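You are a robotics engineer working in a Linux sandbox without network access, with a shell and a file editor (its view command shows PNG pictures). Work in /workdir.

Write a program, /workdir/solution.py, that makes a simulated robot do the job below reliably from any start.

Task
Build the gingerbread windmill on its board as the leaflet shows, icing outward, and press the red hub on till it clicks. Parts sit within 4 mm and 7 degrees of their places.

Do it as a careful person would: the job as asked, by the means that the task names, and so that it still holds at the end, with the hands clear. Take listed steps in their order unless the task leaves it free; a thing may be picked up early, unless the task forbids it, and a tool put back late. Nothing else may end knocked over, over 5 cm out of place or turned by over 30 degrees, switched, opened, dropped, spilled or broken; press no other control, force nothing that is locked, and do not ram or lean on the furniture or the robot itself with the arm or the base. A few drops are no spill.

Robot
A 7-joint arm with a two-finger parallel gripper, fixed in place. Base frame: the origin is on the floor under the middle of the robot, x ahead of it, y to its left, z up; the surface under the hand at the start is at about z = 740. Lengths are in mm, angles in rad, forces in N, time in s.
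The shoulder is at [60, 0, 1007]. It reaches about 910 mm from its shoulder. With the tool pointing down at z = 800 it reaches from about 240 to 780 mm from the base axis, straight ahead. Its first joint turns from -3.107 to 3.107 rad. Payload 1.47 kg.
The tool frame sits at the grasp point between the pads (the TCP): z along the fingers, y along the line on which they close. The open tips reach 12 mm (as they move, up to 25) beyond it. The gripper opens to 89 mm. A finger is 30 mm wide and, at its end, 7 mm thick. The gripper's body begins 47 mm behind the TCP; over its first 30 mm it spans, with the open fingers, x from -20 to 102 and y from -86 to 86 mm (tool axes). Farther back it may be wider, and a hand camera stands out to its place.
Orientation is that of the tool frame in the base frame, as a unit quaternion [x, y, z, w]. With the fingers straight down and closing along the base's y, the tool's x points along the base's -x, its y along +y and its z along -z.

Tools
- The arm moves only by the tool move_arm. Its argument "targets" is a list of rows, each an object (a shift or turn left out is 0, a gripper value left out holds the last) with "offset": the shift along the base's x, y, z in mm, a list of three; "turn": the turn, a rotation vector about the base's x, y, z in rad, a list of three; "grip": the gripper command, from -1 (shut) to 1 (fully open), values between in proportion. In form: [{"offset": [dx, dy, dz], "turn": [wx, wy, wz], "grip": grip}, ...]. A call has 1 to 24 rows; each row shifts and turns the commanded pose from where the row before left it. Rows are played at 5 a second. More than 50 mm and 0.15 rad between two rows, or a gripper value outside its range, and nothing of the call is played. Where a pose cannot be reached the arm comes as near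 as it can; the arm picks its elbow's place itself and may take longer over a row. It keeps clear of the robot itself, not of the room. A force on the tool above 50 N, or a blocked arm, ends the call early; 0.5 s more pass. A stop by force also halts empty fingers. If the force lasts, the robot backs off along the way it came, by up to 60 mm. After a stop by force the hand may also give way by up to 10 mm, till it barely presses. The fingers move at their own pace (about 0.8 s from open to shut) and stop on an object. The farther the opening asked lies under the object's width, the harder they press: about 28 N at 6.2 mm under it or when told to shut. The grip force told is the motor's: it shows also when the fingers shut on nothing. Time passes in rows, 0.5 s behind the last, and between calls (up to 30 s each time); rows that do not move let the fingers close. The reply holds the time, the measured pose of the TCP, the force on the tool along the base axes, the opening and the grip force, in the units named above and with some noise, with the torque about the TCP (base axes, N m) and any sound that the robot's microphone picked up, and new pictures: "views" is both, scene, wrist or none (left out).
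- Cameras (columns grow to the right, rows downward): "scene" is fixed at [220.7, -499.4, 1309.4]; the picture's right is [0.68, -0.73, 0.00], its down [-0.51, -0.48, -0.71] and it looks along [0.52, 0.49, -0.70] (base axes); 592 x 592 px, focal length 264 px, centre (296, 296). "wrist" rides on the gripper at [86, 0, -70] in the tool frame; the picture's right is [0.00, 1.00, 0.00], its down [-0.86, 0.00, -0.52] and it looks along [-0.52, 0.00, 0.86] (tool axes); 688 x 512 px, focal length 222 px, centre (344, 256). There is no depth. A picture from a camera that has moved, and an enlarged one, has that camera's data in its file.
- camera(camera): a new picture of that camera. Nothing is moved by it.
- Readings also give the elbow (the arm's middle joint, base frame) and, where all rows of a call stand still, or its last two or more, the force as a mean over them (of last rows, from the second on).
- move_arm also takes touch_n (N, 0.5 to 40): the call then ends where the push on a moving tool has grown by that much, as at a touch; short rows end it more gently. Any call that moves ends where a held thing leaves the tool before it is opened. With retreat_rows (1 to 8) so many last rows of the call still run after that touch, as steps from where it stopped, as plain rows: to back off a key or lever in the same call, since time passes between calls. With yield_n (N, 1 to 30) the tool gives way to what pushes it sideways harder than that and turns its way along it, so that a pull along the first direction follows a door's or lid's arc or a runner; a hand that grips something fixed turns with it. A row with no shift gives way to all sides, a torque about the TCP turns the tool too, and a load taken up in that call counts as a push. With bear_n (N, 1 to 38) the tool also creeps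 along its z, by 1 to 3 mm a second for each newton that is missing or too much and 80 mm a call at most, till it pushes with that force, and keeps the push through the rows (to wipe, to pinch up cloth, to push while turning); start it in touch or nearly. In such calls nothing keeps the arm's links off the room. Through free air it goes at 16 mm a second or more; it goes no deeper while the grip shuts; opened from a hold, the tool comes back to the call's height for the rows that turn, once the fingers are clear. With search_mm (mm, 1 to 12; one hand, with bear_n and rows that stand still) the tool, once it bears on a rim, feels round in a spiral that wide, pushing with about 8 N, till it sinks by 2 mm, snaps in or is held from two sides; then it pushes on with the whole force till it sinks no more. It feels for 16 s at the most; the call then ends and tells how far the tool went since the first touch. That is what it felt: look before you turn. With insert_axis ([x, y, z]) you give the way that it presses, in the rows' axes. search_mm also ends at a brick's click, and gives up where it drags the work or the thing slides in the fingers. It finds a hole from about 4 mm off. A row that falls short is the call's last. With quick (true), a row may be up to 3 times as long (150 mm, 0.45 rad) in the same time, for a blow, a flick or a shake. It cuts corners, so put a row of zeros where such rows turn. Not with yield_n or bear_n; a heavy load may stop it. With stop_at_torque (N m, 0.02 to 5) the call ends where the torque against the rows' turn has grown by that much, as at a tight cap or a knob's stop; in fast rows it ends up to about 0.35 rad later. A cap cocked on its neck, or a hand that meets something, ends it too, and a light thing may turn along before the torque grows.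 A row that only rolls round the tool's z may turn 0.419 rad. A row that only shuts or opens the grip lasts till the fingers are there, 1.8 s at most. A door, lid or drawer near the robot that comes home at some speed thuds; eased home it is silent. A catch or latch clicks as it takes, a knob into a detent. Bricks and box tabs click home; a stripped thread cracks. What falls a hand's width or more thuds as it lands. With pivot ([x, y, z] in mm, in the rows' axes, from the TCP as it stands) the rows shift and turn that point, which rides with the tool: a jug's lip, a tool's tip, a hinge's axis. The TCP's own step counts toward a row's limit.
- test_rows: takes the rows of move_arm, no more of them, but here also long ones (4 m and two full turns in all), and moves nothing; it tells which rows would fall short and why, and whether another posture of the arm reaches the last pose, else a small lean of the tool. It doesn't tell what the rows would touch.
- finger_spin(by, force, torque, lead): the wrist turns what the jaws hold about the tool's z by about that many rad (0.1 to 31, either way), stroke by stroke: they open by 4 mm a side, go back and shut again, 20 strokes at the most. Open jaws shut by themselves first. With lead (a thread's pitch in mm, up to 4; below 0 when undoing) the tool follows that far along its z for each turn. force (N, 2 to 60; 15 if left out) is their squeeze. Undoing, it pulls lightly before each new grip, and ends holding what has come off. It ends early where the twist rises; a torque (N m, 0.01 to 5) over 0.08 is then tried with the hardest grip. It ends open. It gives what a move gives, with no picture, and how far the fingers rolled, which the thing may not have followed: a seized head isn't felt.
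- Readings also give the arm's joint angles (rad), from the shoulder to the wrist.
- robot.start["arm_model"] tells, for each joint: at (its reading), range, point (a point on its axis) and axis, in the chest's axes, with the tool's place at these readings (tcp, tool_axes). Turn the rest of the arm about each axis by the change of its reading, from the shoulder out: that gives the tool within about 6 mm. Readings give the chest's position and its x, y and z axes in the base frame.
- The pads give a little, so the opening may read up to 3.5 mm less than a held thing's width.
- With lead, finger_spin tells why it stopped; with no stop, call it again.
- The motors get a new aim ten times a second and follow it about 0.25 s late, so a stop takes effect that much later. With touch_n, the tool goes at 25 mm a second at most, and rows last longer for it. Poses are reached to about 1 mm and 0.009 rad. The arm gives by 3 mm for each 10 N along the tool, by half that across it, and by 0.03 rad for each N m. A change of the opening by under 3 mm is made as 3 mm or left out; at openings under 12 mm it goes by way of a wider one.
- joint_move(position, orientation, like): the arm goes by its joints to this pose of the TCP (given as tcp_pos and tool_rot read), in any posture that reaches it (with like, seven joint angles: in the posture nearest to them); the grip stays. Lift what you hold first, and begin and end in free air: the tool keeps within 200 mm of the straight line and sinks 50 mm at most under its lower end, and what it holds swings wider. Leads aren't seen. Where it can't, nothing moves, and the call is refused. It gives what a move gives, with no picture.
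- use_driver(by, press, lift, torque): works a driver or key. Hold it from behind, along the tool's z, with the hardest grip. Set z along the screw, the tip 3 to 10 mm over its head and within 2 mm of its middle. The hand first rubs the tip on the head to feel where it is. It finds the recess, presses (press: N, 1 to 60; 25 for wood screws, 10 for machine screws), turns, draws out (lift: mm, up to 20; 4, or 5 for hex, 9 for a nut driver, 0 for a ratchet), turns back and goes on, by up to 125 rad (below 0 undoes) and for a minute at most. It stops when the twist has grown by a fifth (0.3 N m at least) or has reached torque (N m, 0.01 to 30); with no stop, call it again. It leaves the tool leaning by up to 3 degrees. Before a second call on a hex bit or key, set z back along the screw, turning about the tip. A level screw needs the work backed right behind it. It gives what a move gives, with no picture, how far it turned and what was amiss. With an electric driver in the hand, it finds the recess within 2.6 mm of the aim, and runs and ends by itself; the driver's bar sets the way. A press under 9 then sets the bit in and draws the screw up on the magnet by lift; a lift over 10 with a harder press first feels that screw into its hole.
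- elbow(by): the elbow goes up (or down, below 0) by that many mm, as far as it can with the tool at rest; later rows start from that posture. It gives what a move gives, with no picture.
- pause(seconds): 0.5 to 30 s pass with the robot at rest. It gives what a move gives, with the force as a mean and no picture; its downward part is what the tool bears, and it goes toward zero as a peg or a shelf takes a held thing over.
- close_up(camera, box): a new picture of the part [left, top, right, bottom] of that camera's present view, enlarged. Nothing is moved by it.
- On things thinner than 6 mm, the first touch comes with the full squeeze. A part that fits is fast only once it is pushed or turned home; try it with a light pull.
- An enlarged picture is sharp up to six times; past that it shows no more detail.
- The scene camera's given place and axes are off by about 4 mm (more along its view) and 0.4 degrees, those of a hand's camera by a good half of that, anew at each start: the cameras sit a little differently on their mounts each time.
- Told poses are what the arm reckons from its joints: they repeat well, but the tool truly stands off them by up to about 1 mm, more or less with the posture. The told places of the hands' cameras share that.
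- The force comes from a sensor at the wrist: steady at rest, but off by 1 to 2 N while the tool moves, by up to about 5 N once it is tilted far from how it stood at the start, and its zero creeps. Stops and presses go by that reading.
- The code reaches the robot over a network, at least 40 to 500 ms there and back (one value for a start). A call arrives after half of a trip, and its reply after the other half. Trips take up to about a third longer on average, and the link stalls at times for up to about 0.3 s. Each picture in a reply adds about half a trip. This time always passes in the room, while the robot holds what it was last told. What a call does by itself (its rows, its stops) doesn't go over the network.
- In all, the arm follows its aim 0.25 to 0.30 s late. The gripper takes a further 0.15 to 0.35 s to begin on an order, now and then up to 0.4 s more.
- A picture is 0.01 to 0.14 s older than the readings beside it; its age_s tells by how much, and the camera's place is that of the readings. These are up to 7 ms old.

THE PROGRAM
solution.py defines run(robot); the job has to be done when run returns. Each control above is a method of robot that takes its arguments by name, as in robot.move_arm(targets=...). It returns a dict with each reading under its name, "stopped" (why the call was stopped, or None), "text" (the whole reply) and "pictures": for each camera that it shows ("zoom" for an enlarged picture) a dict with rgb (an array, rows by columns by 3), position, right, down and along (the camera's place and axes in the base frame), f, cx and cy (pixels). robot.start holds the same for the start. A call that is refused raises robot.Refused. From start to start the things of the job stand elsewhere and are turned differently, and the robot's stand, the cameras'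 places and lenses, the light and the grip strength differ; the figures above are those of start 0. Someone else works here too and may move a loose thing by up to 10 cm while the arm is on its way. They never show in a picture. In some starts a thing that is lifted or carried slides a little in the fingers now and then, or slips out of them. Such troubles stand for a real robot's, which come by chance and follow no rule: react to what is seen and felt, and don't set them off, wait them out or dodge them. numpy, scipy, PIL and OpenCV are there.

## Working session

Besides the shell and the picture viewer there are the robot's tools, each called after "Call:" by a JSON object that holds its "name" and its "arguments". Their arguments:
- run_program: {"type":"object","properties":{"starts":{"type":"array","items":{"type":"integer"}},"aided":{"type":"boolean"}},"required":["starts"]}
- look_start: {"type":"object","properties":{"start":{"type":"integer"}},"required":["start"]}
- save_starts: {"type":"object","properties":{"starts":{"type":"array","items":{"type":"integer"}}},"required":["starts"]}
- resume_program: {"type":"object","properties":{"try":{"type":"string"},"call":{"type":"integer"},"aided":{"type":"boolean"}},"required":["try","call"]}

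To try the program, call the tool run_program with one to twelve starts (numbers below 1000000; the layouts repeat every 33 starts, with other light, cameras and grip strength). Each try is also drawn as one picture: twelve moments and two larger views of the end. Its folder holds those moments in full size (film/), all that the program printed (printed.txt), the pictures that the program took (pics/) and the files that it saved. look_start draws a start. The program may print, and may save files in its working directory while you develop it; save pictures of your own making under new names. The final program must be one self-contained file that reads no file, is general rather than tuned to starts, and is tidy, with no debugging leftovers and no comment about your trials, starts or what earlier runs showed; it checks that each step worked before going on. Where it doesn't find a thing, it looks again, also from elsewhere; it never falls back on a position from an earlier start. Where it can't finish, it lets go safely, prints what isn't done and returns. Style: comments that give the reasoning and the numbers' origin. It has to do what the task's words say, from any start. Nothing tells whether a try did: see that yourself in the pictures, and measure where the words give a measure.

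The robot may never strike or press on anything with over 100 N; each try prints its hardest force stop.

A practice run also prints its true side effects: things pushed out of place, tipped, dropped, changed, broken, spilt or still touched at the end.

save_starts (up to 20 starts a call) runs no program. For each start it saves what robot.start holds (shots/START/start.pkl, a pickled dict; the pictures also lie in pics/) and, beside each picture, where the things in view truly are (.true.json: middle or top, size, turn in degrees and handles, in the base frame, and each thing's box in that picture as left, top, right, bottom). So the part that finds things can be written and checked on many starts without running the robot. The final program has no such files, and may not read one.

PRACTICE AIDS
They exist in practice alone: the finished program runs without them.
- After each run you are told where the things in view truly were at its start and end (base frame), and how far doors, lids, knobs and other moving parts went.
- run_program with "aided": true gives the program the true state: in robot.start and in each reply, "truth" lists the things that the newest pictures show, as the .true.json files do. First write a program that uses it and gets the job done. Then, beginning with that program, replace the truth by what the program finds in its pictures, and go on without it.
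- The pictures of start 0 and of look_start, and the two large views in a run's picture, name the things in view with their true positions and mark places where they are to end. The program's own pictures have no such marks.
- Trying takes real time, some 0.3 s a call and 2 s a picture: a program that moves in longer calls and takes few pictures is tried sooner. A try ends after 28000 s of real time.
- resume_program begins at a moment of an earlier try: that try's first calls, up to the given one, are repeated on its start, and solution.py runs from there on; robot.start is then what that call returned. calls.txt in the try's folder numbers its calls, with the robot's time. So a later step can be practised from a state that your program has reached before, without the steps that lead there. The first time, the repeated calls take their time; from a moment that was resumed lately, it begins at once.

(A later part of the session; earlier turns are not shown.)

```bash
cd /workdir; cat src/a_math.py src/b_solid.py src/c_tint.py src/d_vision.py
```

```text
import collections
import functools
import itertools

import cv2
import numpy as np
from scipy.spatial import cKDTree
from scipy.spatial.transform import Rotation

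# ------------------------------------------------------------------ geometry
# Poses are 4 x 4 matrices; lengths are in mm and angles in rad.

EX, EY, EZ = np.eye(3)
DEG = np.pi / 180


def unit(v):
    v = np.asarray(v, float)
    return v / np.linalg.norm(v, axis=-1, keepdims=True)


def pose(at=(0, 0, 0), turn=(0, 0, 0)):
    """A pose from a place and a rotation vector."""
    T = np.eye(4)
    T[:3, :3] = Rotation.from_rotvec(np.array(turn, float)).as_matrix()
    T[:3, 3] = at
    return T


def frame(at, x, z):
    """A pose with the given z axis, and its x axis as near to x as can be."""
    z = unit(z)
    x = unit(np.asarray(x, float) - z * np.dot(x, z))
    T = np.eye(4)
    T[:3] = np.column_stack([x, np.cross(z, x), z, at])
    return T


def inv(T):
    out = np.eye(4)
    out[:3, :3] = T[:3, :3].T
    out[:3, 3] = -T[:3, :3].T @ T[:3, 3]
    return out


def apply(T, points):
    return np.asarray(points, float) @ T[:3, :3].T + T[:3, 3]


def shifted(T, by):
    """The pose moved by a vector of the frame that it is given in."""
    return pose(by) @ T


def turn_of(T):
    return Rotation.from_matrix(T[:3, :3]).as_rotvec()


def twist(T):
    """Shift and rotation vector of a (small) pose, as six numbers."""
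    return np.r_[T[:3, 3], turn_of(T)]


def gap(A, B):
    """Distance and angle between two poses."""
    d = twist(inv(A) @ B)
    return np.linalg.norm(d[:3]), np.linalg.norm(d[3:])


def between(A, B, share):
    """The pose that lies a share of the straight way from A to B."""
    d = twist(inv(A) @ B) * share
    return A @ pose(d[:3], d[3:])


def heading(v):
    return np.arctan2(v[1], v[0])


def level(angle):
    return np.array([np.cos(angle), np.sin(angle), 0.0])


# -------------------------------------------------------------------- solids

UPRIGHT = frame((0, 0, 0), EX, -EY)     # draws in x and z, with depth toward -y
FLAT = np.eye(4)                        # draws in x and y, with depth upward


class Solid:
    """Faces (to tell what hides what) and edges (to be found in pictures)."""

    def __init__(self):
        self.faces = []     # (loops, normal, stuff)
        self.edges = []     # (from, to, normal, other normal, stuff, sharp, decor)

    def prism(self, loops, place, low, high, stuff, decor=False):
        """An outline with holes, drawn out along z of `place`. Of decor only the contour counts."""
        up = place[:3, 2]
        bottoms, tops = [], []
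        for k, loop in enumerate(loops):
            loop = np.array(loop, float)
            after = np.roll(loop, -1, 0)
            if (np.sum(loop[:, 0] * after[:, 1] - loop[:, 1] * after[:, 0]) > 0) != (k == 0):
                loop = loop[::-1]
            a, b = (apply(place, np.c_[loop, np.full(len(loop), z)]) for z in (low, high))
            bottoms.append(a)
            tops.append(b)
            out = unit(np.cross(np.roll(a, -1, 0) - a, up))
            for i in range(len(loop)):
                j = (i + 1) % len(loop)
                sharp = not decor and out[i] @ out[j] < 0.95
                self.edges += [(a[i], a[j], out[i], -up, stuff, not decor, decor),
                               (b[i], b[j], out[i], up, stuff, not decor, decor),
                               (a[j], b[j], out[i], out[j], stuff, sharp, decor)]
                if not decor:
                    self.faces.append(([np.array([a[i], a[j], b[j], b[i]])], out[i], stuff))
        if not decor:
            self.faces.append((bottoms, -up, stuff))
        if "piping" not in stuff:
            self.faces.append((tops, up, stuff))
        return self

    def box(self, x, y, z, stuff, place=FLAT):
        return self.prism([[(x[0], y[0]), (x[1], y[0]), (x[1], y[1]), (x[0], y[1])]], place, *z, stuff)

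    def lathe(self, profile, place, stuff, sides=28):
        """A turned body; the profile lists (radius, z) with the stuff to its left."""
        angles = np.arange(sides + 1) * 2 * np.pi / sides
        ring = np.c_[np.cos(angles), np.sin(angles), 0 * angles]
        mid = unit(ring[1:] + ring[:-1])
        points = [apply(place, ring * r + EZ * z) for r, z in profile]
        normals = [unit(mid * (z1 - z0) - EZ * (r1 - r0)) @ place[:3, :3].T
                   for (r0, z0), (r1, z1) in zip(profile, profile[1:])]
        for k, n in enumerate(normals):
            a, b = points[k], points[k + 1]
            if profile[k][1] == profile[k + 1][1]:
                self.faces.append(([a, b], n[0], stuff))
            for i in range(sides):
                if profile[k][1] != profile[k + 1][1]:
                    self.faces.append(([np.array([a[i], a[i + 1], b[i + 1], b[i]])], n[i], stuff))
                    self.edges.append((a[i], b[i], n[i], n[i - 1], stuff, False, False))
                if profile[k][0] > 0:
                    before = normals[k - 1][i]
                    self.edges.append((a[i], a[i + 1], n[i], before, stuff, n[i] @ before < 0.5, False))
        return self

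    def done(self):
        a, b, n, m, stuff, sharp, decor = zip(*self.edges)
        self.a, self.b, self.n, self.m = (np.array(v) for v in (a, b, n, m))
        self.stuff = np.array([STUFFS.index(s) for s in stuff])
        self.sharp, self.decor = np.array(sharp), np.array(decor)
        self.normals = np.array([normal for _, normal, _ in self.faces])
        self.anchors = np.array([loops[0][0] for loops, _, _ in self.faces])
        self.low, self.high = self.a.min(0), self.a.max(0)
        self.middle = (self.low + self.high) / 2
        self.corners = np.array(list(itertools.product(*zip(self.low, self.high))))
        return self

    def cloud(self):
        """Points all over the surface: 2 mm apart on edges, 6 mm (or a 30th of the size) on faces."""
        count = np.ceil(np.linalg.norm(self.b - self.a, axis=1) / 2).astype(int)
        points = [np.linspace(a, b, n + 1) for a, b, n in zip(self.a[self.sharp], self.b[self.sharp], count[self.sharp])]
        for loops, normal, _ in self.faces:
            T = frame(loops[0][0], np.cross(normal, (0.1, 0.2, 1)), normal)
            flat = [apply(inv(T), loop)[:, :2].astype(np.float32) for loop in loops]
            step = max(6, np.ptp(flat[0], axis=0).max() / 30)
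            grid = itertools.product(*(np.arange(a, b, step) for a, b in zip(flat[0].min(0), flat[0].max(0))))
            inside = [(x, y, 0) for x, y in grid if sum(cv2.pointPolygonTest(f, (x, y), False) > 0 for f in flat) == 1]
            points += [loops[0], apply(T, np.reshape(inside, (-1, 3)))]
        points = np.vstack(points)
        return points[np.unique(np.round(points / 1.5), axis=0, return_index=True)[1]]


# Colours under white light, as ranges of log(R/G), log(G/B) and log(brightest channel).
TINTS = {
    "none":   ((-9, -9, 0), (9, 9, 9)),
    "bread":  ((0.38, 0.38, 3.2), (0.85, 1.10, 5.6)),
    "icing":  ((-0.08, -0.10, 4.4), (0.12, 0.18, 5.7)),
    "rail":   ((-0.45, -0.35, 3.3), (-0.10, -0.06, 5.6)),
    "green":  ((-0.95, 0.25, 3.2), (-0.25, 0.95, 5.5)),
    "red":    ((0.75, -0.45, 3.5), (2.00, 0.25, 5.6)),
    "yellow": ((0.02, 0.90, 4.0), (0.40, 2.60, 5.7)),
    "black":  ((-0.15, -0.18, 0.0), (0.25, 0.25, 4.4)),
    "sack":   ((0.05, 0.19, 4.3), (0.16, 0.36, 5.7)),
    "wood":   ((0.19, 0.25, 3.9), (0.34, 0.45, 5.6)),
    "paper":  ((-0.04, -0.02, 4.2), (0.12, 0.22, 5.7)),
    "hand":   ((-9, -9, 0), (9, 9, 9)),
    "white piping": ((-0.10, -0.10, 4.2), (0.28, 0.35, 5.7)),
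    "red piping":   ((0.20, -0.45, 3.5), (2.00, 0.25, 5.6)),
}
STUFFS = list(TINTS)
TINT_LOW, TINT_HIGH = np.array(list(TINTS.values()), np.float32).transpose(1, 0, 2)

# -------------------------------------------------------------------- vision

# The wrist camera's given place on the tool: x is the picture's right, z its line of sight.
MOUNT = frame((86, 0, -70), EY, (-0.5164, 0, 0.8563))
HAND = "hand"       # parent of all that rides with the tool


class Body:
    """A solid (or a camera's mount) with a pose in its parent's frame."""

    def __init__(self, name, solid, place, parent=None):
        self.name, self.solid, self.place, self.parent = name, solid, place, parent

    def at(self, tool=None):
        if self.parent is None:
            return self.place
        return (tool if self.parent is HAND else self.parent.at(tool)) @ self.place

    def rides_on(self, other):
        return self is other or (isinstance(self.parent, Body) and self.parent.rides_on(other))


class Camera(Body):
    """A camera's place, its lens and the colour that white has in its pictures."""

    def __init__(self, name, picture):
        told = frame(picture["position"], picture["right"], picture["along"])
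        super().__init__(name, None, *((MOUNT, HAND) if name == "wrist" else (told, None)))
        self.f, self.size, self.white = picture["f"], np.array(picture["rgb"].shape[1::-1]), np.ones(3)


class View:
    """A picture, with the tool's pose and what there was of the robot to hide things when it was taken."""

    def __init__(self, picture, mount, tool, robot):
        self.rgb = picture["rgb"].astype(np.float32) / np.float32(mount.white)
        self.f, self.centre = picture["f"], np.array([picture["cx"], picture["cy"]])
        self.size = np.array(self.rgb.shape[1::-1])
        self.mount, self.tool, self.robot = mount, tool, robot

    def camera(self):
        return self.mount.at(self.tool)

    def project(self, points):
        """Pixel coordinates (whole numbers are pixel middles) and depths of base-frame points."""
        p = apply(inv(self.camera()), points)
        depth = np.maximum(p[..., 2], 1.0)
        return p[..., :2] / depth[..., None] * self.f + self.centre - 0.5, p[..., 2]

    def inside(self, pixels, depth, margin=3):
        return (depth > 15) & np.all((pixels > margin) & (pixels < self.size - 1 - margin), -1)

    def sample(self, image, pixels):
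        pixels = pixels.astype(np.float32)
        return cv2.remap(image, pixels[..., 0], pixels[..., 1], cv2.INTER_LINEAR, borderMode=cv2.BORDER_REPLICATE)

    def render(self, bodies):
        """For each pixel: 1 / depth, the index of the body seen there (else -1) and its stuff."""
        near = np.zeros(self.size[::-1], np.float32)
        owner = np.full(self.size[::-1], -1, np.int16)
        stuffs = np.zeros(self.size[::-1], np.uint8)
        into_camera = inv(self.camera())
        for index, body in enumerate(bodies):
            T, solid = into_camera @ body.at(self.tool), body.solid
            corners = apply(T, solid.corners)
            if corners[:, 2].min() > 5:
                box = corners[:, :2] / corners[:, 2:] * self.f + self.centre
                if np.any(box.max(0) < 0) or np.any(box.min(0) > self.size):
                    continue
            normals = solid.normals @ T[:3, :3].T
            offsets = np.sum(normals * apply(T, solid.anchors), 1)
            for k in np.flatnonzero(offsets < -1e-3):
                loops = [apply(T, loop) for loop in solid.faces[k][0]]
                if loops[0][:, 2].min() < 5:
                    continue
                loops = [p[:, :2] / p[:, 2:] * self.f + self.centre - 0.5 for p in loops]
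                every = np.vstack(loops)
                low = np.maximum(every.min(0), 0).astype(int)
                high = np.minimum(every.max(0) + 2, self.size).astype(int)
                if np.any(high <= low):
                    continue
                mask = np.zeros((high - low)[::-1], np.uint8)
                cv2.fillPoly(mask, [np.round((p - low) * 8).astype(np.int32) for p in loops], 1, shift=3)
                u, v = ((np.arange(low[i], high[i]) + 0.5 - self.centre[i]) / self.f for i in (0, 1))
                n = normals[k] / offsets[k]
                face = np.minimum(n[0] * u + n[1] * v[:, None] + n[2], self.nearest(solid.faces[k][0][0], T))
                window = np.s_[low[1]:high[1], low[0]:high[0]]
                front = (mask > 0) & (face > near[window])
                near[window][front] = face[front]
                owner[window][front] = index
                stuffs[window][front] = STUFFS.index(solid.faces[k][2])
        return near, owner, stuffs

    @staticmethod
    def nearest(loop, T):
        return 1 / (loop @ T[2, :3] + T[2, 3]).min()


def likeness(rgb, stuff):
    """How well colours (0 to 1) pass for a stuff; shading changes the ratios of the channels little."""
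    logs = np.log(np.maximum(rgb, 0) + 6)
    tint = np.stack([logs[..., 0] - logs[..., 1], logs[..., 1] - logs[..., 2], logs.max(-1)], -1)
    low, high = TINT_LOW[stuff], TINT_HIGH[stuff]
    off = np.maximum(np.maximum(low - tint, tint - high), 0) / (0.08, 0.10, 0.25)
    return np.exp(-0.5 * np.sum(off ** 2, -1))


class Probes:
    """Points on the edges of a body that a view should show, and how to look for them."""

    def __init__(self, view, body, near, count=900):
        self.view, self.body = view, body
        solid, T = body.solid, body.at(view.tool)
        eye = apply(inv(T), view.camera()[:3, 3])
        sight = unit(eye - (solid.a + solid.b) / 2)
        facing = np.sum(solid.n * sight, 1), np.sum(solid.m * sight, 1)
        contour = (facing[0] > 0) != (facing[1] > 0)
        crease = solid.sharp & (np.minimum(*facing) > 0.1)
        # Decor lies on a biscuit's faces, and cannot be made out when these are seen at under 12 degrees.
        edges = np.flatnonzero((contour | crease) & ~(solid.decor & (sight[:, 1] * np.sign(solid.a[:, 1]) < 0.2)))
        length = np.linalg.norm(solid.b - solid.a, axis=1)
        number = np.ceil(length[edges] / max(1.2, length[edges].sum() / count)).astype(int)
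        edge = np.repeat(edges, number)
        share = np.concatenate([(np.arange(n) + 0.5) / n for n in number])
        span = length[edge] / np.repeat(number, number)
        local = solid.a[edge] + (solid.b - solid.a)[edge] * share[:, None]
        along = unit(solid.b - solid.a)[edge]
        # The way across the edge, square to the line of sight and pointing off the body.
        across = np.cross(along, unit(local - eye))
        slant = np.linalg.norm(across, axis=1)
        across *= np.where(np.sum(across * (solid.n + solid.m)[edge], 1) < 0, -1, 1)[:, None]
        pixels, depth = view.project(apply(T, local))
        normal = across @ (view.camera()[:3, :3].T @ T[:3, :3]).T
        normal = normal[:, :2] / (np.linalg.norm(normal[:, :2], axis=1, keepdims=True) + 1e-9)
        # A point is hidden where the picture is nearer on either side of its edge.
        sides = [view.sample(near, (pixels + normal * side)[None])[0] for side in (-2.5, 2.5)]
        hidden = 1 / (np.minimum(*sides) + 1e-9) < depth - 1.0 - 3 * depth / view.f
        crowded = 1 / (sides[1] + 1e-9) < depth - 4.0 - 12 * depth / view.f
        keep = view.inside(pixels, depth) & ~hidden & ~crowded & (slant > 0.12)
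        self.edge, self.share, self.local = edge[keep], share[keep], local[keep]
        self.pixels, self.depth, self.normal = pixels[keep], depth[keep], normal[keep]
        self.contour, self.stuff = contour[self.edge], solid.stuff[self.edge]
        self.span = (span * slant)[keep]
        self.points = apply(T, self.local)

    def gradient(self):
        """Pixels that each point moves across its edge for a millimetre along the base's axes."""
        ray = (self.pixels + 0.5 - self.view.centre) / self.view.f
        g = np.c_[self.normal, -np.sum(self.normal * ray, 1)] * (self.view.f / self.depth)[:, None]
        return g @ self.view.camera()[:3, :3].T

    def jacobian(self, free):
        """The same for small shifts and turns of each free body, in that body's own frame."""
        g, blocks = self.gradient(), []
        for body in free:
            sign = int(self.body.rides_on(body)) - int(self.view.mount.rides_on(body))
            T = body.at(self.view.tool)
            blocks += [sign * g @ T[:3, :3], sign * np.cross(self.points - T[:3, 3], g) @ T[:3, :3]]
        return np.hstack(blocks)

    def scan(self, reach, steps=20):
        """Rate how much the picture looks like each point's edge, up to `reach` pixels to either side."""
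        self.step = max(0.7, reach / steps)
        image = cv2.GaussianBlur(self.view.rgb, (0, 0), max(0.8, 0.7 * self.step))
        self.offsets = np.arange(-steps, steps + 1) * self.step
        line = np.arange(-steps - 3, steps + 4)[:, None] * self.step * self.normal[:, None] + self.pixels[:, None]
        tangent = self.normal[:, None, ::-1] * (1, -1) * max(1.5, self.step)
        colour = sum(self.view.sample(image, line + tangent * k) for k in (-1, 0, 1)) / 3
        bright = (colour[:, :-6] + colour[:, 6:]).mean(-1) / 2
        self.slope = np.linalg.norm(colour[:, 4:-2] - colour[:, 2:-4], axis=-1)
        contrast = self.slope / (bright + 25)
        stuff = self.stuff[:, None]
        inner, outer = likeness(colour[:, :-6], stuff), likeness(colour[:, 6:], stuff)
        # A crease has the same stuff on both sides. Piping is too thin to show its full colour,
        # but is lighter than its ground if white, and darker if red.
        fitting = np.where(self.contour[:, None], inner * (1 - 0.45 * outer), 0.7 * inner * outer)
        lighter = (colour[:, 2:-4] - colour[:, 4:-2])[..., 2] > 0
        for name, light in (("white piping", True), ("red piping", False)):
            fitting = np.where(stuff == STUFFS.index(name), (lighter == light) * (0.3 + 0.7 * inner), fitting)
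        padded = np.pad(self.slope, ((0, 0), (1, 1)), mode="edge")
        before, after = padded[:, :-2], padded[:, 2:]
        peak = (self.slope > before) & (self.slope > after)
        self.rating = peak * fitting * contrast ** 2 / (contrast ** 2 + 0.09 ** 2)
        self.places = self.offsets + self.step * peak * (after - before) / (2 * (2 * self.slope - before - after) + 1e-6)

    def match(self, expected, width):
        """The best edge near where each point is expected: its offset, and the trust in it (0 to 1)."""
        rating = self.rating * np.exp(-0.5 * ((self.places - expected[:, None]) / width[:, None]) ** 2)
        best = rating.argmax(1)[:, None]
        return np.take_along_axis(self.places, best, 1)[:, 0], np.take_along_axis(rating, best, 1)[:, 0]

    def score(self, expected, width):
        """How well each row of expected offsets meets the edges; `width` is in pixels."""
        spread = np.exp(-0.5 * (np.arange(-6, 7) * self.step / max(width, 0.8 * self.step)) ** 2)
        padded = np.pad(self.rating, ((0, 0), (7, 7)))
        smooth = np.max([w * padded[:, k:k + len(self.offsets) + 2] for k, w in enumerate(spread)], 0)
        smooth[:, [0, -1]] = 0
        index = np.clip(np.round((expected - self.offsets[0]) / self.step) + 1, 0, len(self.offsets) + 1)
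        return smooth[np.arange(len(smooth)), index.astype(int)] @ self.span


class Fit:
    """Moves bodies till their edges lie on those in the pictures.

    `free` gives, for each body that may move, the spread (six numbers, in its own frame) of what
    is known about its pose. `seen` are the bodies whose edges count, `hiding(view)` all that may
    stand in the way. Afterwards `support[body]` is the share of a body's contour that was found,
    `length[body]` how much of it was in sight, `cover[body]` the share of its area that has
    the right colour, and `spread[body]` the doubt that is left.
    """

    def __init__(self, views, seen, free, hiding, search=True, passes=3):
        self.views, self.seen, self.free, self.hiding = views, seen, list(free), hiding
        self.sigma = np.maximum(np.concatenate([free[body] for body in self.free]), 1e-5)
        self.prior = [body.place for body in self.free]
        self.cov = np.diag(self.sigma ** 2)
        self.support = {body: 0.0 for body in seen}
        self.length, self.cover = dict(self.support), dict(self.support)
        for number in range(passes):
            if not self.look(wide=number == 0):
                break
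            self.settle(self.search() if search and number == 0 else np.zeros(len(self.sigma)))
        doubt = np.sqrt(np.diag(self.cov)).reshape(-1, 6)
        self.spread = dict(zip(self.free, doubt))

    def merit(self, body):
        """The length of contour that was found, less that which was not."""
        return (2 * self.support[body] - 1) * self.length[body]

    def look(self, wide):
        self.probes, right, area = [], 0, 0
        for view in self.views:
            near, owner, stuffs = view.render(self.seen + [b for b in self.hiding(view) if b not in self.seen])
            shown = (owner >= 0) & (owner < len(self.seen))
            right = right + np.bincount(owner[shown], likeness(view.rgb[shown], stuffs[shown]), len(self.seen))
            area = area + np.bincount(owner[shown], minlength=len(self.seen))
            for body in self.seen:
                probes = Probes(view, body, near)
                if len(probes.edge) >= 6:
                    probes.J = probes.jacobian(self.free)
                    doubt = np.sqrt(((probes.J * self.sigma) ** 2).sum(1))
                    probes.scan(3 * np.percentile(doubt, 75) if wide else 1.5 * view.f / np.median(probes.depth))
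                    self.probes.append(probes)
        self.cover = dict(zip(self.seen, right / (area + 30)))
        return bool(self.probes)

    def search(self, draws=900):
        """Body after body: the best of many poses drawn from its prior, then again and again round the best."""
        random, step = np.random.default_rng(0), np.zeros(len(self.sigma))
        for first in range(0, len(step), 6):
            own = np.s_[first:first + 6]
            sigma, moving = self.sigma[own], [p for p in self.probes if p.J[:, own].any()]
            # Edges that wait for no later body are the surest guide, if there are enough of them.
            probes = [p for p in moving if not p.J[:, first + 6:].any()]
            probes = probes if sum(p.span.sum() for p in probes) > 150 else moving
            if not probes or sigma.max() < 0.5:
                continue
            tries = random.normal(size=(draws, 6)) * sigma * np.linspace(0, 1.5, draws)[:, None]
            for narrow in (0.35, 0.2, 0.12, 0.06, 0.03):
                score = sum(p.score(p.J @ step + tries @ p.J[:, own].T, narrow * p.offsets[-1] / 3) for p in probes)
                # A step of one spread has to gain 2 mm of edge, and a 250th of all that is found.
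                score -= (2 + 0.004 * score.max()) * np.sum((tries / sigma) ** 2, 1)
                best = tries[np.argsort(-score)[:30]]
                steps = random.normal(size=tries.shape) * sigma * narrow * random.uniform(0.2, 1.5, (draws, 1))
                tries = np.vstack([best, (np.repeat(best, draws // 30, 0) + steps)[30:]])
            step[own] = tries[0]
        return step

    def settle(self, step):
        """Weighted least squares, with ever less patience for edges that lie off."""
        moved = np.concatenate([twist(inv(T) @ body.place) for T, body in zip(self.prior, self.free)])
        for patience in (2.5, 2.0, 1.6, 1.3, 1.0, 1.0):
            normal, right = np.diag(self.sigma ** -2.0), -moved / self.sigma ** 2
            for p in self.probes:
                # An edge is good to some 0.2 mm or half a pixel, and its errors persist over some 8 mm.
                error = np.hypot(0.2 * p.view.f / p.depth, 0.5 * p.step / 0.7)
                p.found, p.trust = p.match(p.J @ step, 1.3 * patience * error)
                weight = p.trust * p.span / 8 / error ** 2
                # Glare and rounded edges swell or shrink a whole contour by as much, so that tells nothing.
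                swell = weight * p.contour
                pull = p.J.T * weight - np.outer(p.J.T @ swell, swell) / (swell.sum() + np.median(error) ** -2)
                normal += pull @ p.J
                right += pull @ p.found
            step = np.linalg.solve(normal, right)
        self.cov = np.linalg.inv(normal)
        for body, d in zip(self.free, step.reshape(-1, 6)):
            body.place = body.place @ pose(d[:3], d[3:])
        for body in self.seen:
            own = [p for p in self.probes if p.body is body]
            self.length[body] = sum(p.span @ p.contour for p in own)
            found = sum((p.span * p.contour) @ np.minimum(p.trust / 0.3, 1) for p in own)
            self.support[body] = found / (self.length[body] + 1e-6)
```

```bash
cd /workdir; cat src/e_kit.py src/f_arm.py
```

```text
# ------------------------------------------------------------------- the kit
# Sizes were measured on the kit's parts, to about 0.2 mm. A biscuit has its x along its
# width and its z upward from its foot, and its iced face looks toward -y.

HALF = 3.5          # half a biscuit's thickness
SLOT = 4.25         # half a slot's width; its mouth is 2 mm wider a side over the last 4 mm
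RIDGE = 118.4       # height of the gables' axle holes
COLLAR, STUB, PIN = 20.75, 29.6, 40.8       # where these end, from the collar's rear face


def mirrored(half):
    return list(half) + [(-x, z) for x, z in reversed(half) if x]


def square(half, z=0):
    return mirrored([(half, z - half), (half, z + half)])


def biscuit(*loops):
    return Solid().prism(loops, UPRIGHT, -HALF, HALF, "bread")


def coat(solid, loop, stuff, height=0.3, sides=(1, -1)):
    for side in sides:
        solid.prism([loop], UPRIGHT, *sorted((side * HALF, side * (HALF + height))), stuff, decor=True)


def pipe(solid, points, sides=(1,), stuff="white piping", width=1.5, overrun=0.7):
    """Piped icing along a line of points, 0.9 mm high."""
    points = np.array(points, float)
        along = unit(b - a)
        a, b, across = a - along * overrun, b + along * overrun, along[::-1] * (-1, 1) * width / 2
        coat(solid, [a - across, b - across, b + across, a + across], stuff, 0.9, sides)


def window(solid, z):
    for k in (-11, 0, 11):
        pipe(solid, [(k, z - 11), (k, z + 11)])
        pipe(solid, [(-11, z + k), (11, z + k)])


def slot(x, mouth, root):
    """Outline of a slot, from its mouth at the greater x to its mouth at the lesser x."""
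    throat = mouth + 4 * np.sign(root - mouth)
    side = [(SLOT + 2, mouth), (SLOT, throat), (SLOT, root)]
    return [(x + dx, z) for dx, z in mirrored(side)]


def make_wall():
    solid = biscuit(mirrored([(55, 0), (55, 100)] + slot(36, 100, 49)))
    window(solid, 35)
    window(solid, 72)
    for z, side in itertools.product(range(16, 90, 12), (1, -1)):
        pipe(solid, [(44 * side, z), (52 * side, z)])
    return solid


def make_gable():
    side = [(55, 0), (55, 86), (66.4, 99.5), (61.7, 104.2), (56.2, 98.2), (4.5, 150)]
    solid = biscuit(mirrored(slot(34, 0, 50.5)[::-1] + side), square(6, RIDGE))
    window(solid, 76)
    pipe(solid, [(14, 4)] + [level(a)[:2] * 14 + (0, 34) for a in np.linspace(0, np.pi, 9)] + [(-14, 4)])
    for x in (5, -5):
        pipe(solid, [(x, 4), (x, 43)])
    return solid


def make_roof():
    solid = biscuit(mirrored([(50, 0), (50, 74)]))
    for x, side in itertools.product(range(-60, 61, 20), (1, -1)):
        pipe(solid, [(side * (x + z), 37 + z) for z in (max(-31, -44 - x), min(31, 44 - x))], overrun=0)
    return solid


def make_tree(forked):
    side = [(30, 0), (30, 10), (22, 30), (27, 30), (16, 52), (20, 52)]
    half = side + [(11, 72)] + slot(0, 72, 37.4)[:3] if forked else slot(0, 0, 38.5)[2::-1] + side + [(0, 92)]
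    outline = np.array(mirrored(half), float)
    solid = biscuit(outline)
    inward = unit(np.roll(outline, -1, 0) - outline)[:, ::-1] * (-1, 1)
    before = np.roll(inward, 1, 0)
    coat(solid, outline + 1.4 * (inward + before) / (1 + np.sum(inward * before, 1))[:, None], "green")
    for (z, x, low), sign in itertools.product(((20, 25, 12), (28, 20, 20), (42, 21, 34), (63, 15, 55)), (1, -1)):
        pipe(solid, [(8 * sign, z), (x * sign, low)], (1, -1), width=1.3, overrun=0)
    return solid


def make_fence():
    solid = biscuit(mirrored([(33, 0), (33, 36), (27, 43), (21, 36), (21, 26), (15, 26), (15, 36), (9, 43),
                              (3, 36), (3, 26)]))
    for line in [[(x, 11), (x, 36)] for x in (-27, -9, 9, 27)] + [[(-30, 20.3), (30, 20.3)]]:
        pipe(solid, line, (1, -1), overrun=0)
    return solid


def make_sail():
    """The sail cross has its origin in its hole, and stands as an X."""
    turns = [pose(turn=EZ * a)[:2, :2].T for a in np.pi / 4 + np.arange(4) * np.pi / 2]
    arm = np.array(mirrored([(7, 11.4), (7, 24), (14, 28), (14, 90)]))
    solid = biscuit(np.vstack([arm @ turn for turn in turns]), square(6))
    for turn in turns:
        coat(solid, np.array(mirrored([(12, 31), (12, 88)])) @ turn, "icing")
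        for line in [[(0, 16), (0, 87)]] + [[(-11, r), (11, r)] for r in (40, 53, 66, 79)]:
            pipe(solid, np.array(line) @ turn, (1, -1), "red piping", width=1.3, overrun=0)
    return solid


def make_axle():
    """The axle has its origin on the collar's rear face; its tail runs along +y."""
    solid, root = Solid(), np.sqrt(2)
    for profile in ([(0, -86), (2.8, -86), (5, -82.3), (5, 0)], [(5, COLLAR), (5, STUB - 2), (3.9, STUB), (0, STUB)]):
        solid.lathe([(r * root, z) for r, z in profile], UPRIGHT @ pose(turn=EZ * np.pi / 4), "black", 4)
    solid.lathe([(0, 0), (12, 0), (12, COLLAR), (0, COLLAR)], UPRIGHT, "yellow")
    return solid.lathe([(3.9, STUB), (3.9, PIN - 1), (2.9, PIN), (0, PIN)], UPRIGHT, "black", 16)


def make_hub():
    """The hub has its origin in the mouth of its hole, which opens toward +y."""
    return Solid().lathe([(0, 10), (4.6, 10), (4.6, 0), (12, 0), (12, 14.8), (10.8, 16), (0, 16)], UPRIGHT, "red")


def make_stick():
    solid = Solid()
    ends = [-50] + [18 * k + side for k in range(-2, 3) for side in (-4, 4)] + [50]
    for k, (a, b) in enumerate(zip(ends, ends[1:])):
        solid.lathe([(0, a), (8, a), (8, b), (0, b)], UPRIGHT, "red" if k % 2 else "icing", 20)
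    return solid


def make_sack():
    return Solid().lathe([(0, 0), (12.7, 0), (14.1, 3.2), (14.1, 20), (10.9, 27), (6.9, 32.7), (9.6, 38), (0, 38)],
                         FLAT, "sack", 20)


def make_board():
    """The board has its origin in the middle of its top; the sacks' rings lie toward -y, its front."""
    solid = Solid().box((-150, 150), (-110, 110), (-13, -3.2), "black").box((-146, 146), (-106, 106), (-3.2, 0), "icing")

    def rails(x, y, angle, half_length, apart):
        for way in (angle, angle + np.pi):
            section = [(apart, 0), (apart + 4, 0), (apart + 4, 7), (apart + 1.75, 7), (apart, 4.4)]
            solid.prism([section], frame((x, y, 0), level(way + np.pi / 2), level(way)), -half_length, half_length, "rail")

    for side in (1, -1):
        for x, y, angle, pieces, half_length, stops in ((34, 30, np.pi / 2, [0], 24, 55.8),
                                                       (108, 45, 0, [-17, 17], 9, 30.8), (103, -75, 0, [0], 28, 33.8)):
            rails(side * x, y, angle + np.pi / 2, 6, stops)
            for along in pieces:
                rails(side * x + along, y, angle, half_length, 4.15)
        solid.lathe([(15.4, 0), (18.6, 0), (18.6, 4.75), (15.4, 4.75), (15.4, 0)], pose((side * 30, -82, 0)), "rail")
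    return solid


SOLIDS = {name: solid.done() for name, solid in dict(
    wall=make_wall(), gable=make_gable(), roof=make_roof(), fork=make_tree(True), point=make_tree(False),
    fence=make_fence(), sail=make_sail(), axle=make_axle(), hub=make_hub(), stick=make_stick(), sack=make_sack(),
    board=make_board()).items()}

# How the kit is packed: what each of its two trays holds, and where from the middle of the tray's top.
PACKING = (
    dict(gable=(-87.5, 127), sail=(78, 127), wall=(-74.5, 42), roof=(75.5, 42), fork=(-99.5, -43), point=(0.5, -43),
         fence=(100.5, -43)),
    dict(gable=(79.5, 127), wall=(-75.5, 127), roof=(79.5, 42), fork=(-70.5, 42), point=(99.5, -43), fence=(89.5, -123),
         hub=(17.5, -114.5), stick=(-42, -72), axle=(-112, -95.5)))
# Height and pitch of a part's origin in its rack; the axle's heavy collar tips it.
RESTING = dict(sail=(73.5, 0), hub=(16.3, 0), stick=(12.2, 0), axle=(15, 8.8 * DEG))
# Biscuits stand in grooves (half length, height), round parts lie in two cradles (their y, half gap, height).
GROOVES = dict(wall=(52, 17), gable=(52, 17), roof=(47, 17), sail=(70, 17), fork=(27, 12), point=(27, 12), fence=(30, 12))
CRADLES = dict(hub=((-12.9, -2.9), 12.5, 16), stick=((-35, 35), 8.4, 12), axle=((15, 60), 5.5, 17))


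def make_tray(packing):
    solid = Solid().box((-145, 145), (-156, 156), (-8, 0), "wood")
    for kind, (x, y) in packing.items():
        if kind in GROOVES:
            half, height = GROOVES[kind]
            for rail in ((-9, -SLOT), (SLOT, 9)):
                solid.box((-half, half), rail, (0, height), "wood", pose((x, y, 0)))
        else:
            places, inner, height = CRADLES[kind]
            for along in places:
                outline = mirrored([(inner + 2.8, 0), (inner + 2.8, height), (inner, height), (inner, 4)])
                solid.prism([outline], pose((x, y + along, 0)) @ UPRIGHT, -3, 3, "wood")
    return solid.done()


TRAYS = [make_tray(packing) for packing in PACKING]
# The leaflet has its origin under the middle of its lower edge, and leans back toward +y.
LEAFLET = Solid().box((-207, 207), (0, 2), (0, 293), "paper", pose(turn=-28.5 * DEG * EX)).done()

# ------------------------------------------------------------- hand and arm

def reach_of_tips(opening):
    """How far the tips stand beyond the TCP: the fingers swing outward and back as they open."""
    return float(np.interp(opening, (20, 45, 70, 89), (25, 23.5, 18, 12)))


@functools.lru_cache(maxsize=None)
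def hand_boxes(opening):
    """The hand as boxes (pose in the tool frame, half sizes), from the pads to the camera."""
    def box(x, y, z):
        low, high = np.sort([x, y, z], 1).T
        return pose((low + high) / 2), (high - low) / 2

    def link(a, b, half_width):
        a, b = np.r_[0, a], np.r_[0, b]
        return frame((a + b) / 2, EX, b - a), np.array([half_width, 7, np.linalg.norm(b - a) / 2 + 5])

    inner, tip = opening / 2, reach_of_tips(opening)
    boxes = [box((-15, 15), (side * inner, side * (inner + 7)), (tip - 38, tip)) for side in (1, -1)]
    boxes += [box((-8, 8), (side * inner, side * (inner + 13.5)), (tip - 40, tip - 8)) for side in (1, -1)]
    for side in (1, -1):
        knuckle = (side * (inner + 11), tip - 45)
        boxes += [link(knuckle, (side * (inner + 40), tip - 68), 8), link(knuckle, (side * 14, -58), 14),
                  link((side * (inner + 40), tip - 68), (side * 40, -78), 8)]
    boxes += [box((-21, 27), (-51, 51), (-85, -47)), box((-25, 30), (-51, 51), (-110, -85)),
              box((-42, 42), (-45, 45), (-170, -100)),
              box((-58, -20), (-16, 16), (-120, -78)), box((30, 80), (-10, 10), (-130, -90)),
              box((68, 108), (-24, 24), (-105, -61))]
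    return np.array([T for T, _ in boxes]), np.array([half for _, half in boxes])


@functools.lru_cache(maxsize=None)
def hand_solid(opening, whole):
    """The hand as it hides things; its own camera has the last five boxes round it or behind it."""
    solid = Solid()
    for T, half in list(zip(*hand_boxes(opening)))[:None if whole else -5]:
        solid.box(*np.c_[-half, half], "hand", T)
    return solid.done()


def box_distance(places, halves, points):
    """The least distance from any of the points to any of the boxes; below 0 inside."""
    if len(points) == 0:
        return np.inf
    beyond = np.abs((points - places[:, None, :3, 3]) @ places[:, :3, :3]) - halves[:, None]
    return float(np.min(np.linalg.norm(np.maximum(beyond, 0), axis=-1) + np.minimum(beyond.max(-1), 0)))


class Arm:
    """The arm's kinematics, for many postures at once."""

    MARGIN = 0.12       # rad that are kept from the joints' limits
    STRETCH = 0.50      # the least bend of the elbow joint; the arm is fully stretched at about 0.39
    LEAN_BACK = -0.60   # the upper arm leans back no farther: no camera shows what stands behind the robot

    def __init__(self, start):
        model, chest = start["arm_model"], frame(start["chest position"], *np.array(start["chest axes"])[[0, 2]])
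        self.at = np.array(model["at"])
        self.low, self.high = (np.array(model["range"]) + (self.MARGIN, -self.MARGIN)).T
        self.low[[1, 3]] = self.LEAN_BACK, self.STRETCH
        self.points, self.axes = apply(chest, model["point"]), unit(model["axis"]) @ chest[:3, :3].T
        self.tool = chest @ frame(model["tcp"], *np.array(model["tool_axes"])[[0, 2]])
        self.cross = np.cross(np.eye(3), self.axes[:, None])
        self.shoulder = self.points[0]

    def forward(self, q):
        """The tool's pose, and a point and the direction of each joint's axis."""
        angle = (q - self.at)[..., None, None]
        turns = np.eye(3) + np.sin(angle) * self.cross + (1 - np.cos(angle)) * (self.cross @ self.cross)
        T = np.tile(np.eye(4), (len(q), 1, 1))
        points, axes = np.empty((2, len(q), 7, 3))
        for k, point in enumerate(self.points):
            R = T[:, :3, :3]
            points[:, k], axes[:, k] = R @ point + T[:, :3, 3], R @ self.axes[k]
            T[:, :3, :3] = R @ turns[:, k]
            T[:, :3, 3] = points[:, k] - T[:, :3, :3] @ point
        return T @ self.tool, points, axes

    def chain(self, q):
        """The line through the links: shoulder, elbow, two wrist joints and the back of the hand."""
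        T, joints, _ = self.forward(q)
        return np.concatenate([joints[:, [1, 3, 5, 6]], T[:, None, :3, 3] - 200 * T[:, None, :3, 2]], 1)

    def solid(self, q):
        solid, line = Solid(), self.chain(q[None])[0]
        for a, b in zip(line, line[1:]):
            length = np.linalg.norm(b - a)
            solid.lathe([(0, -35), (55, -35), (55, length + 35), (0, length + 35)], frame(a, (1, 2, 3), b - a), "hand", 8)
        return solid.done()

    def follow(self, goals, q, rounds=30):
        """Postures near q that reach the goals, and which of them do (damped least squares)."""
        q, busy = np.clip(q, self.low, self.high), np.arange(len(q))
        for _ in range(rounds):
            T, points, axes = self.forward(q[busy])
            turn = Rotation.from_matrix(goals[busy, :3, :3] @ T[:, :3, :3].transpose(0, 2, 1)).as_rotvec()
            error = np.c_[(goals[busy, :3, 3] - T[:, :3, 3]) / 300, turn]
            size = np.linalg.norm(error, axis=1)
            J = np.concatenate([np.cross(axes, T[:, None, :3, 3] - points) / 300, axes], 2)
            pull = (J @ error[..., None])[..., 0]
            J[((q[busy] <= self.low) & (pull < 0)) | ((q[busy] >= self.high) & (pull > 0))] = 0
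            damping = np.eye(6) * (1e-4 + 0.05 * size ** 2)[:, None, None]
            step = (J @ np.linalg.solve(J.transpose(0, 2, 1) @ J + damping, error[..., None]))[..., 0]
            step *= np.minimum(1, 0.5 / (np.abs(step).max(1) + 1e-9))[:, None]
            q[busy] = np.clip(q[busy] + step, self.low, self.high)
            busy = busy[size > 1e-3]
            if len(busy) == 0:
                break
        return q, ~np.isin(np.arange(len(q)), busy)

    @staticmethod
    def drawn_in(q):
        """A posture with the same bearing and roll in which the hand hangs high, 450 mm from the shoulder."""
        return np.array([q[0] + 0.5 * q[2], -0.15, 0, 1.65, 0, 1.55, q[6]])

    def strain(self, q):
        """How awkward postures are: elbow off to the side, arm stretched, joints near their limits."""
        near_limit = np.maximum(0.45 - np.minimum(q - self.low, self.high - q), 0)
        straight_wrist = np.maximum(0.5 - np.abs(q[:, 5] + 0.2), 0)
        return (0.5 * q[:, 2] ** 2 + 0.1 * q[:, 4] ** 2 + np.sum(near_limit ** 2 * (5, 1, 5, 10, 5, 5, 10), 1)
                + 3 * straight_wrist ** 2)

    def postures(self, goals):
        """The easiest posture for each goal, out of several beginnings, and its strain (inf: out of reach)."""
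        best, strain = np.zeros((len(goals), 7)), np.full(len(goals), np.inf)
        wrist = goals[:, :3, 3] - 250 * goals[:, :3, 2] - self.shoulder
        bearing = np.arctan2(wrist[:, 1], wrist[:, 0])
        roll = (bearing - np.arctan2(goals[:, 1, 0], goals[:, 0, 0]) + np.pi) % (2 * np.pi) - np.pi
        for swing, other_way in ((0, 0), (0, 1), (0.7, 0), (-0.7, 0)):
            q = np.tile([0, 0.2, swing, 1.4, 0, 1.2, 0], (len(goals), 1))
            q[:, 0], q[:, 6] = bearing - 0.5 * swing, roll - other_way * 2 * np.pi * np.sign(roll)
            todo = np.flatnonzero((strain > 0.4) & (np.linalg.norm(wrist, axis=1) < 760))
            if len(todo):
                q, reached = self.follow(goals[todo], q[todo])
                better = reached & (self.strain(q) < strain[todo])
                best[todo[better]], strain[todo[better]] = q[better], self.strain(q)[better]
        return best, strain
```

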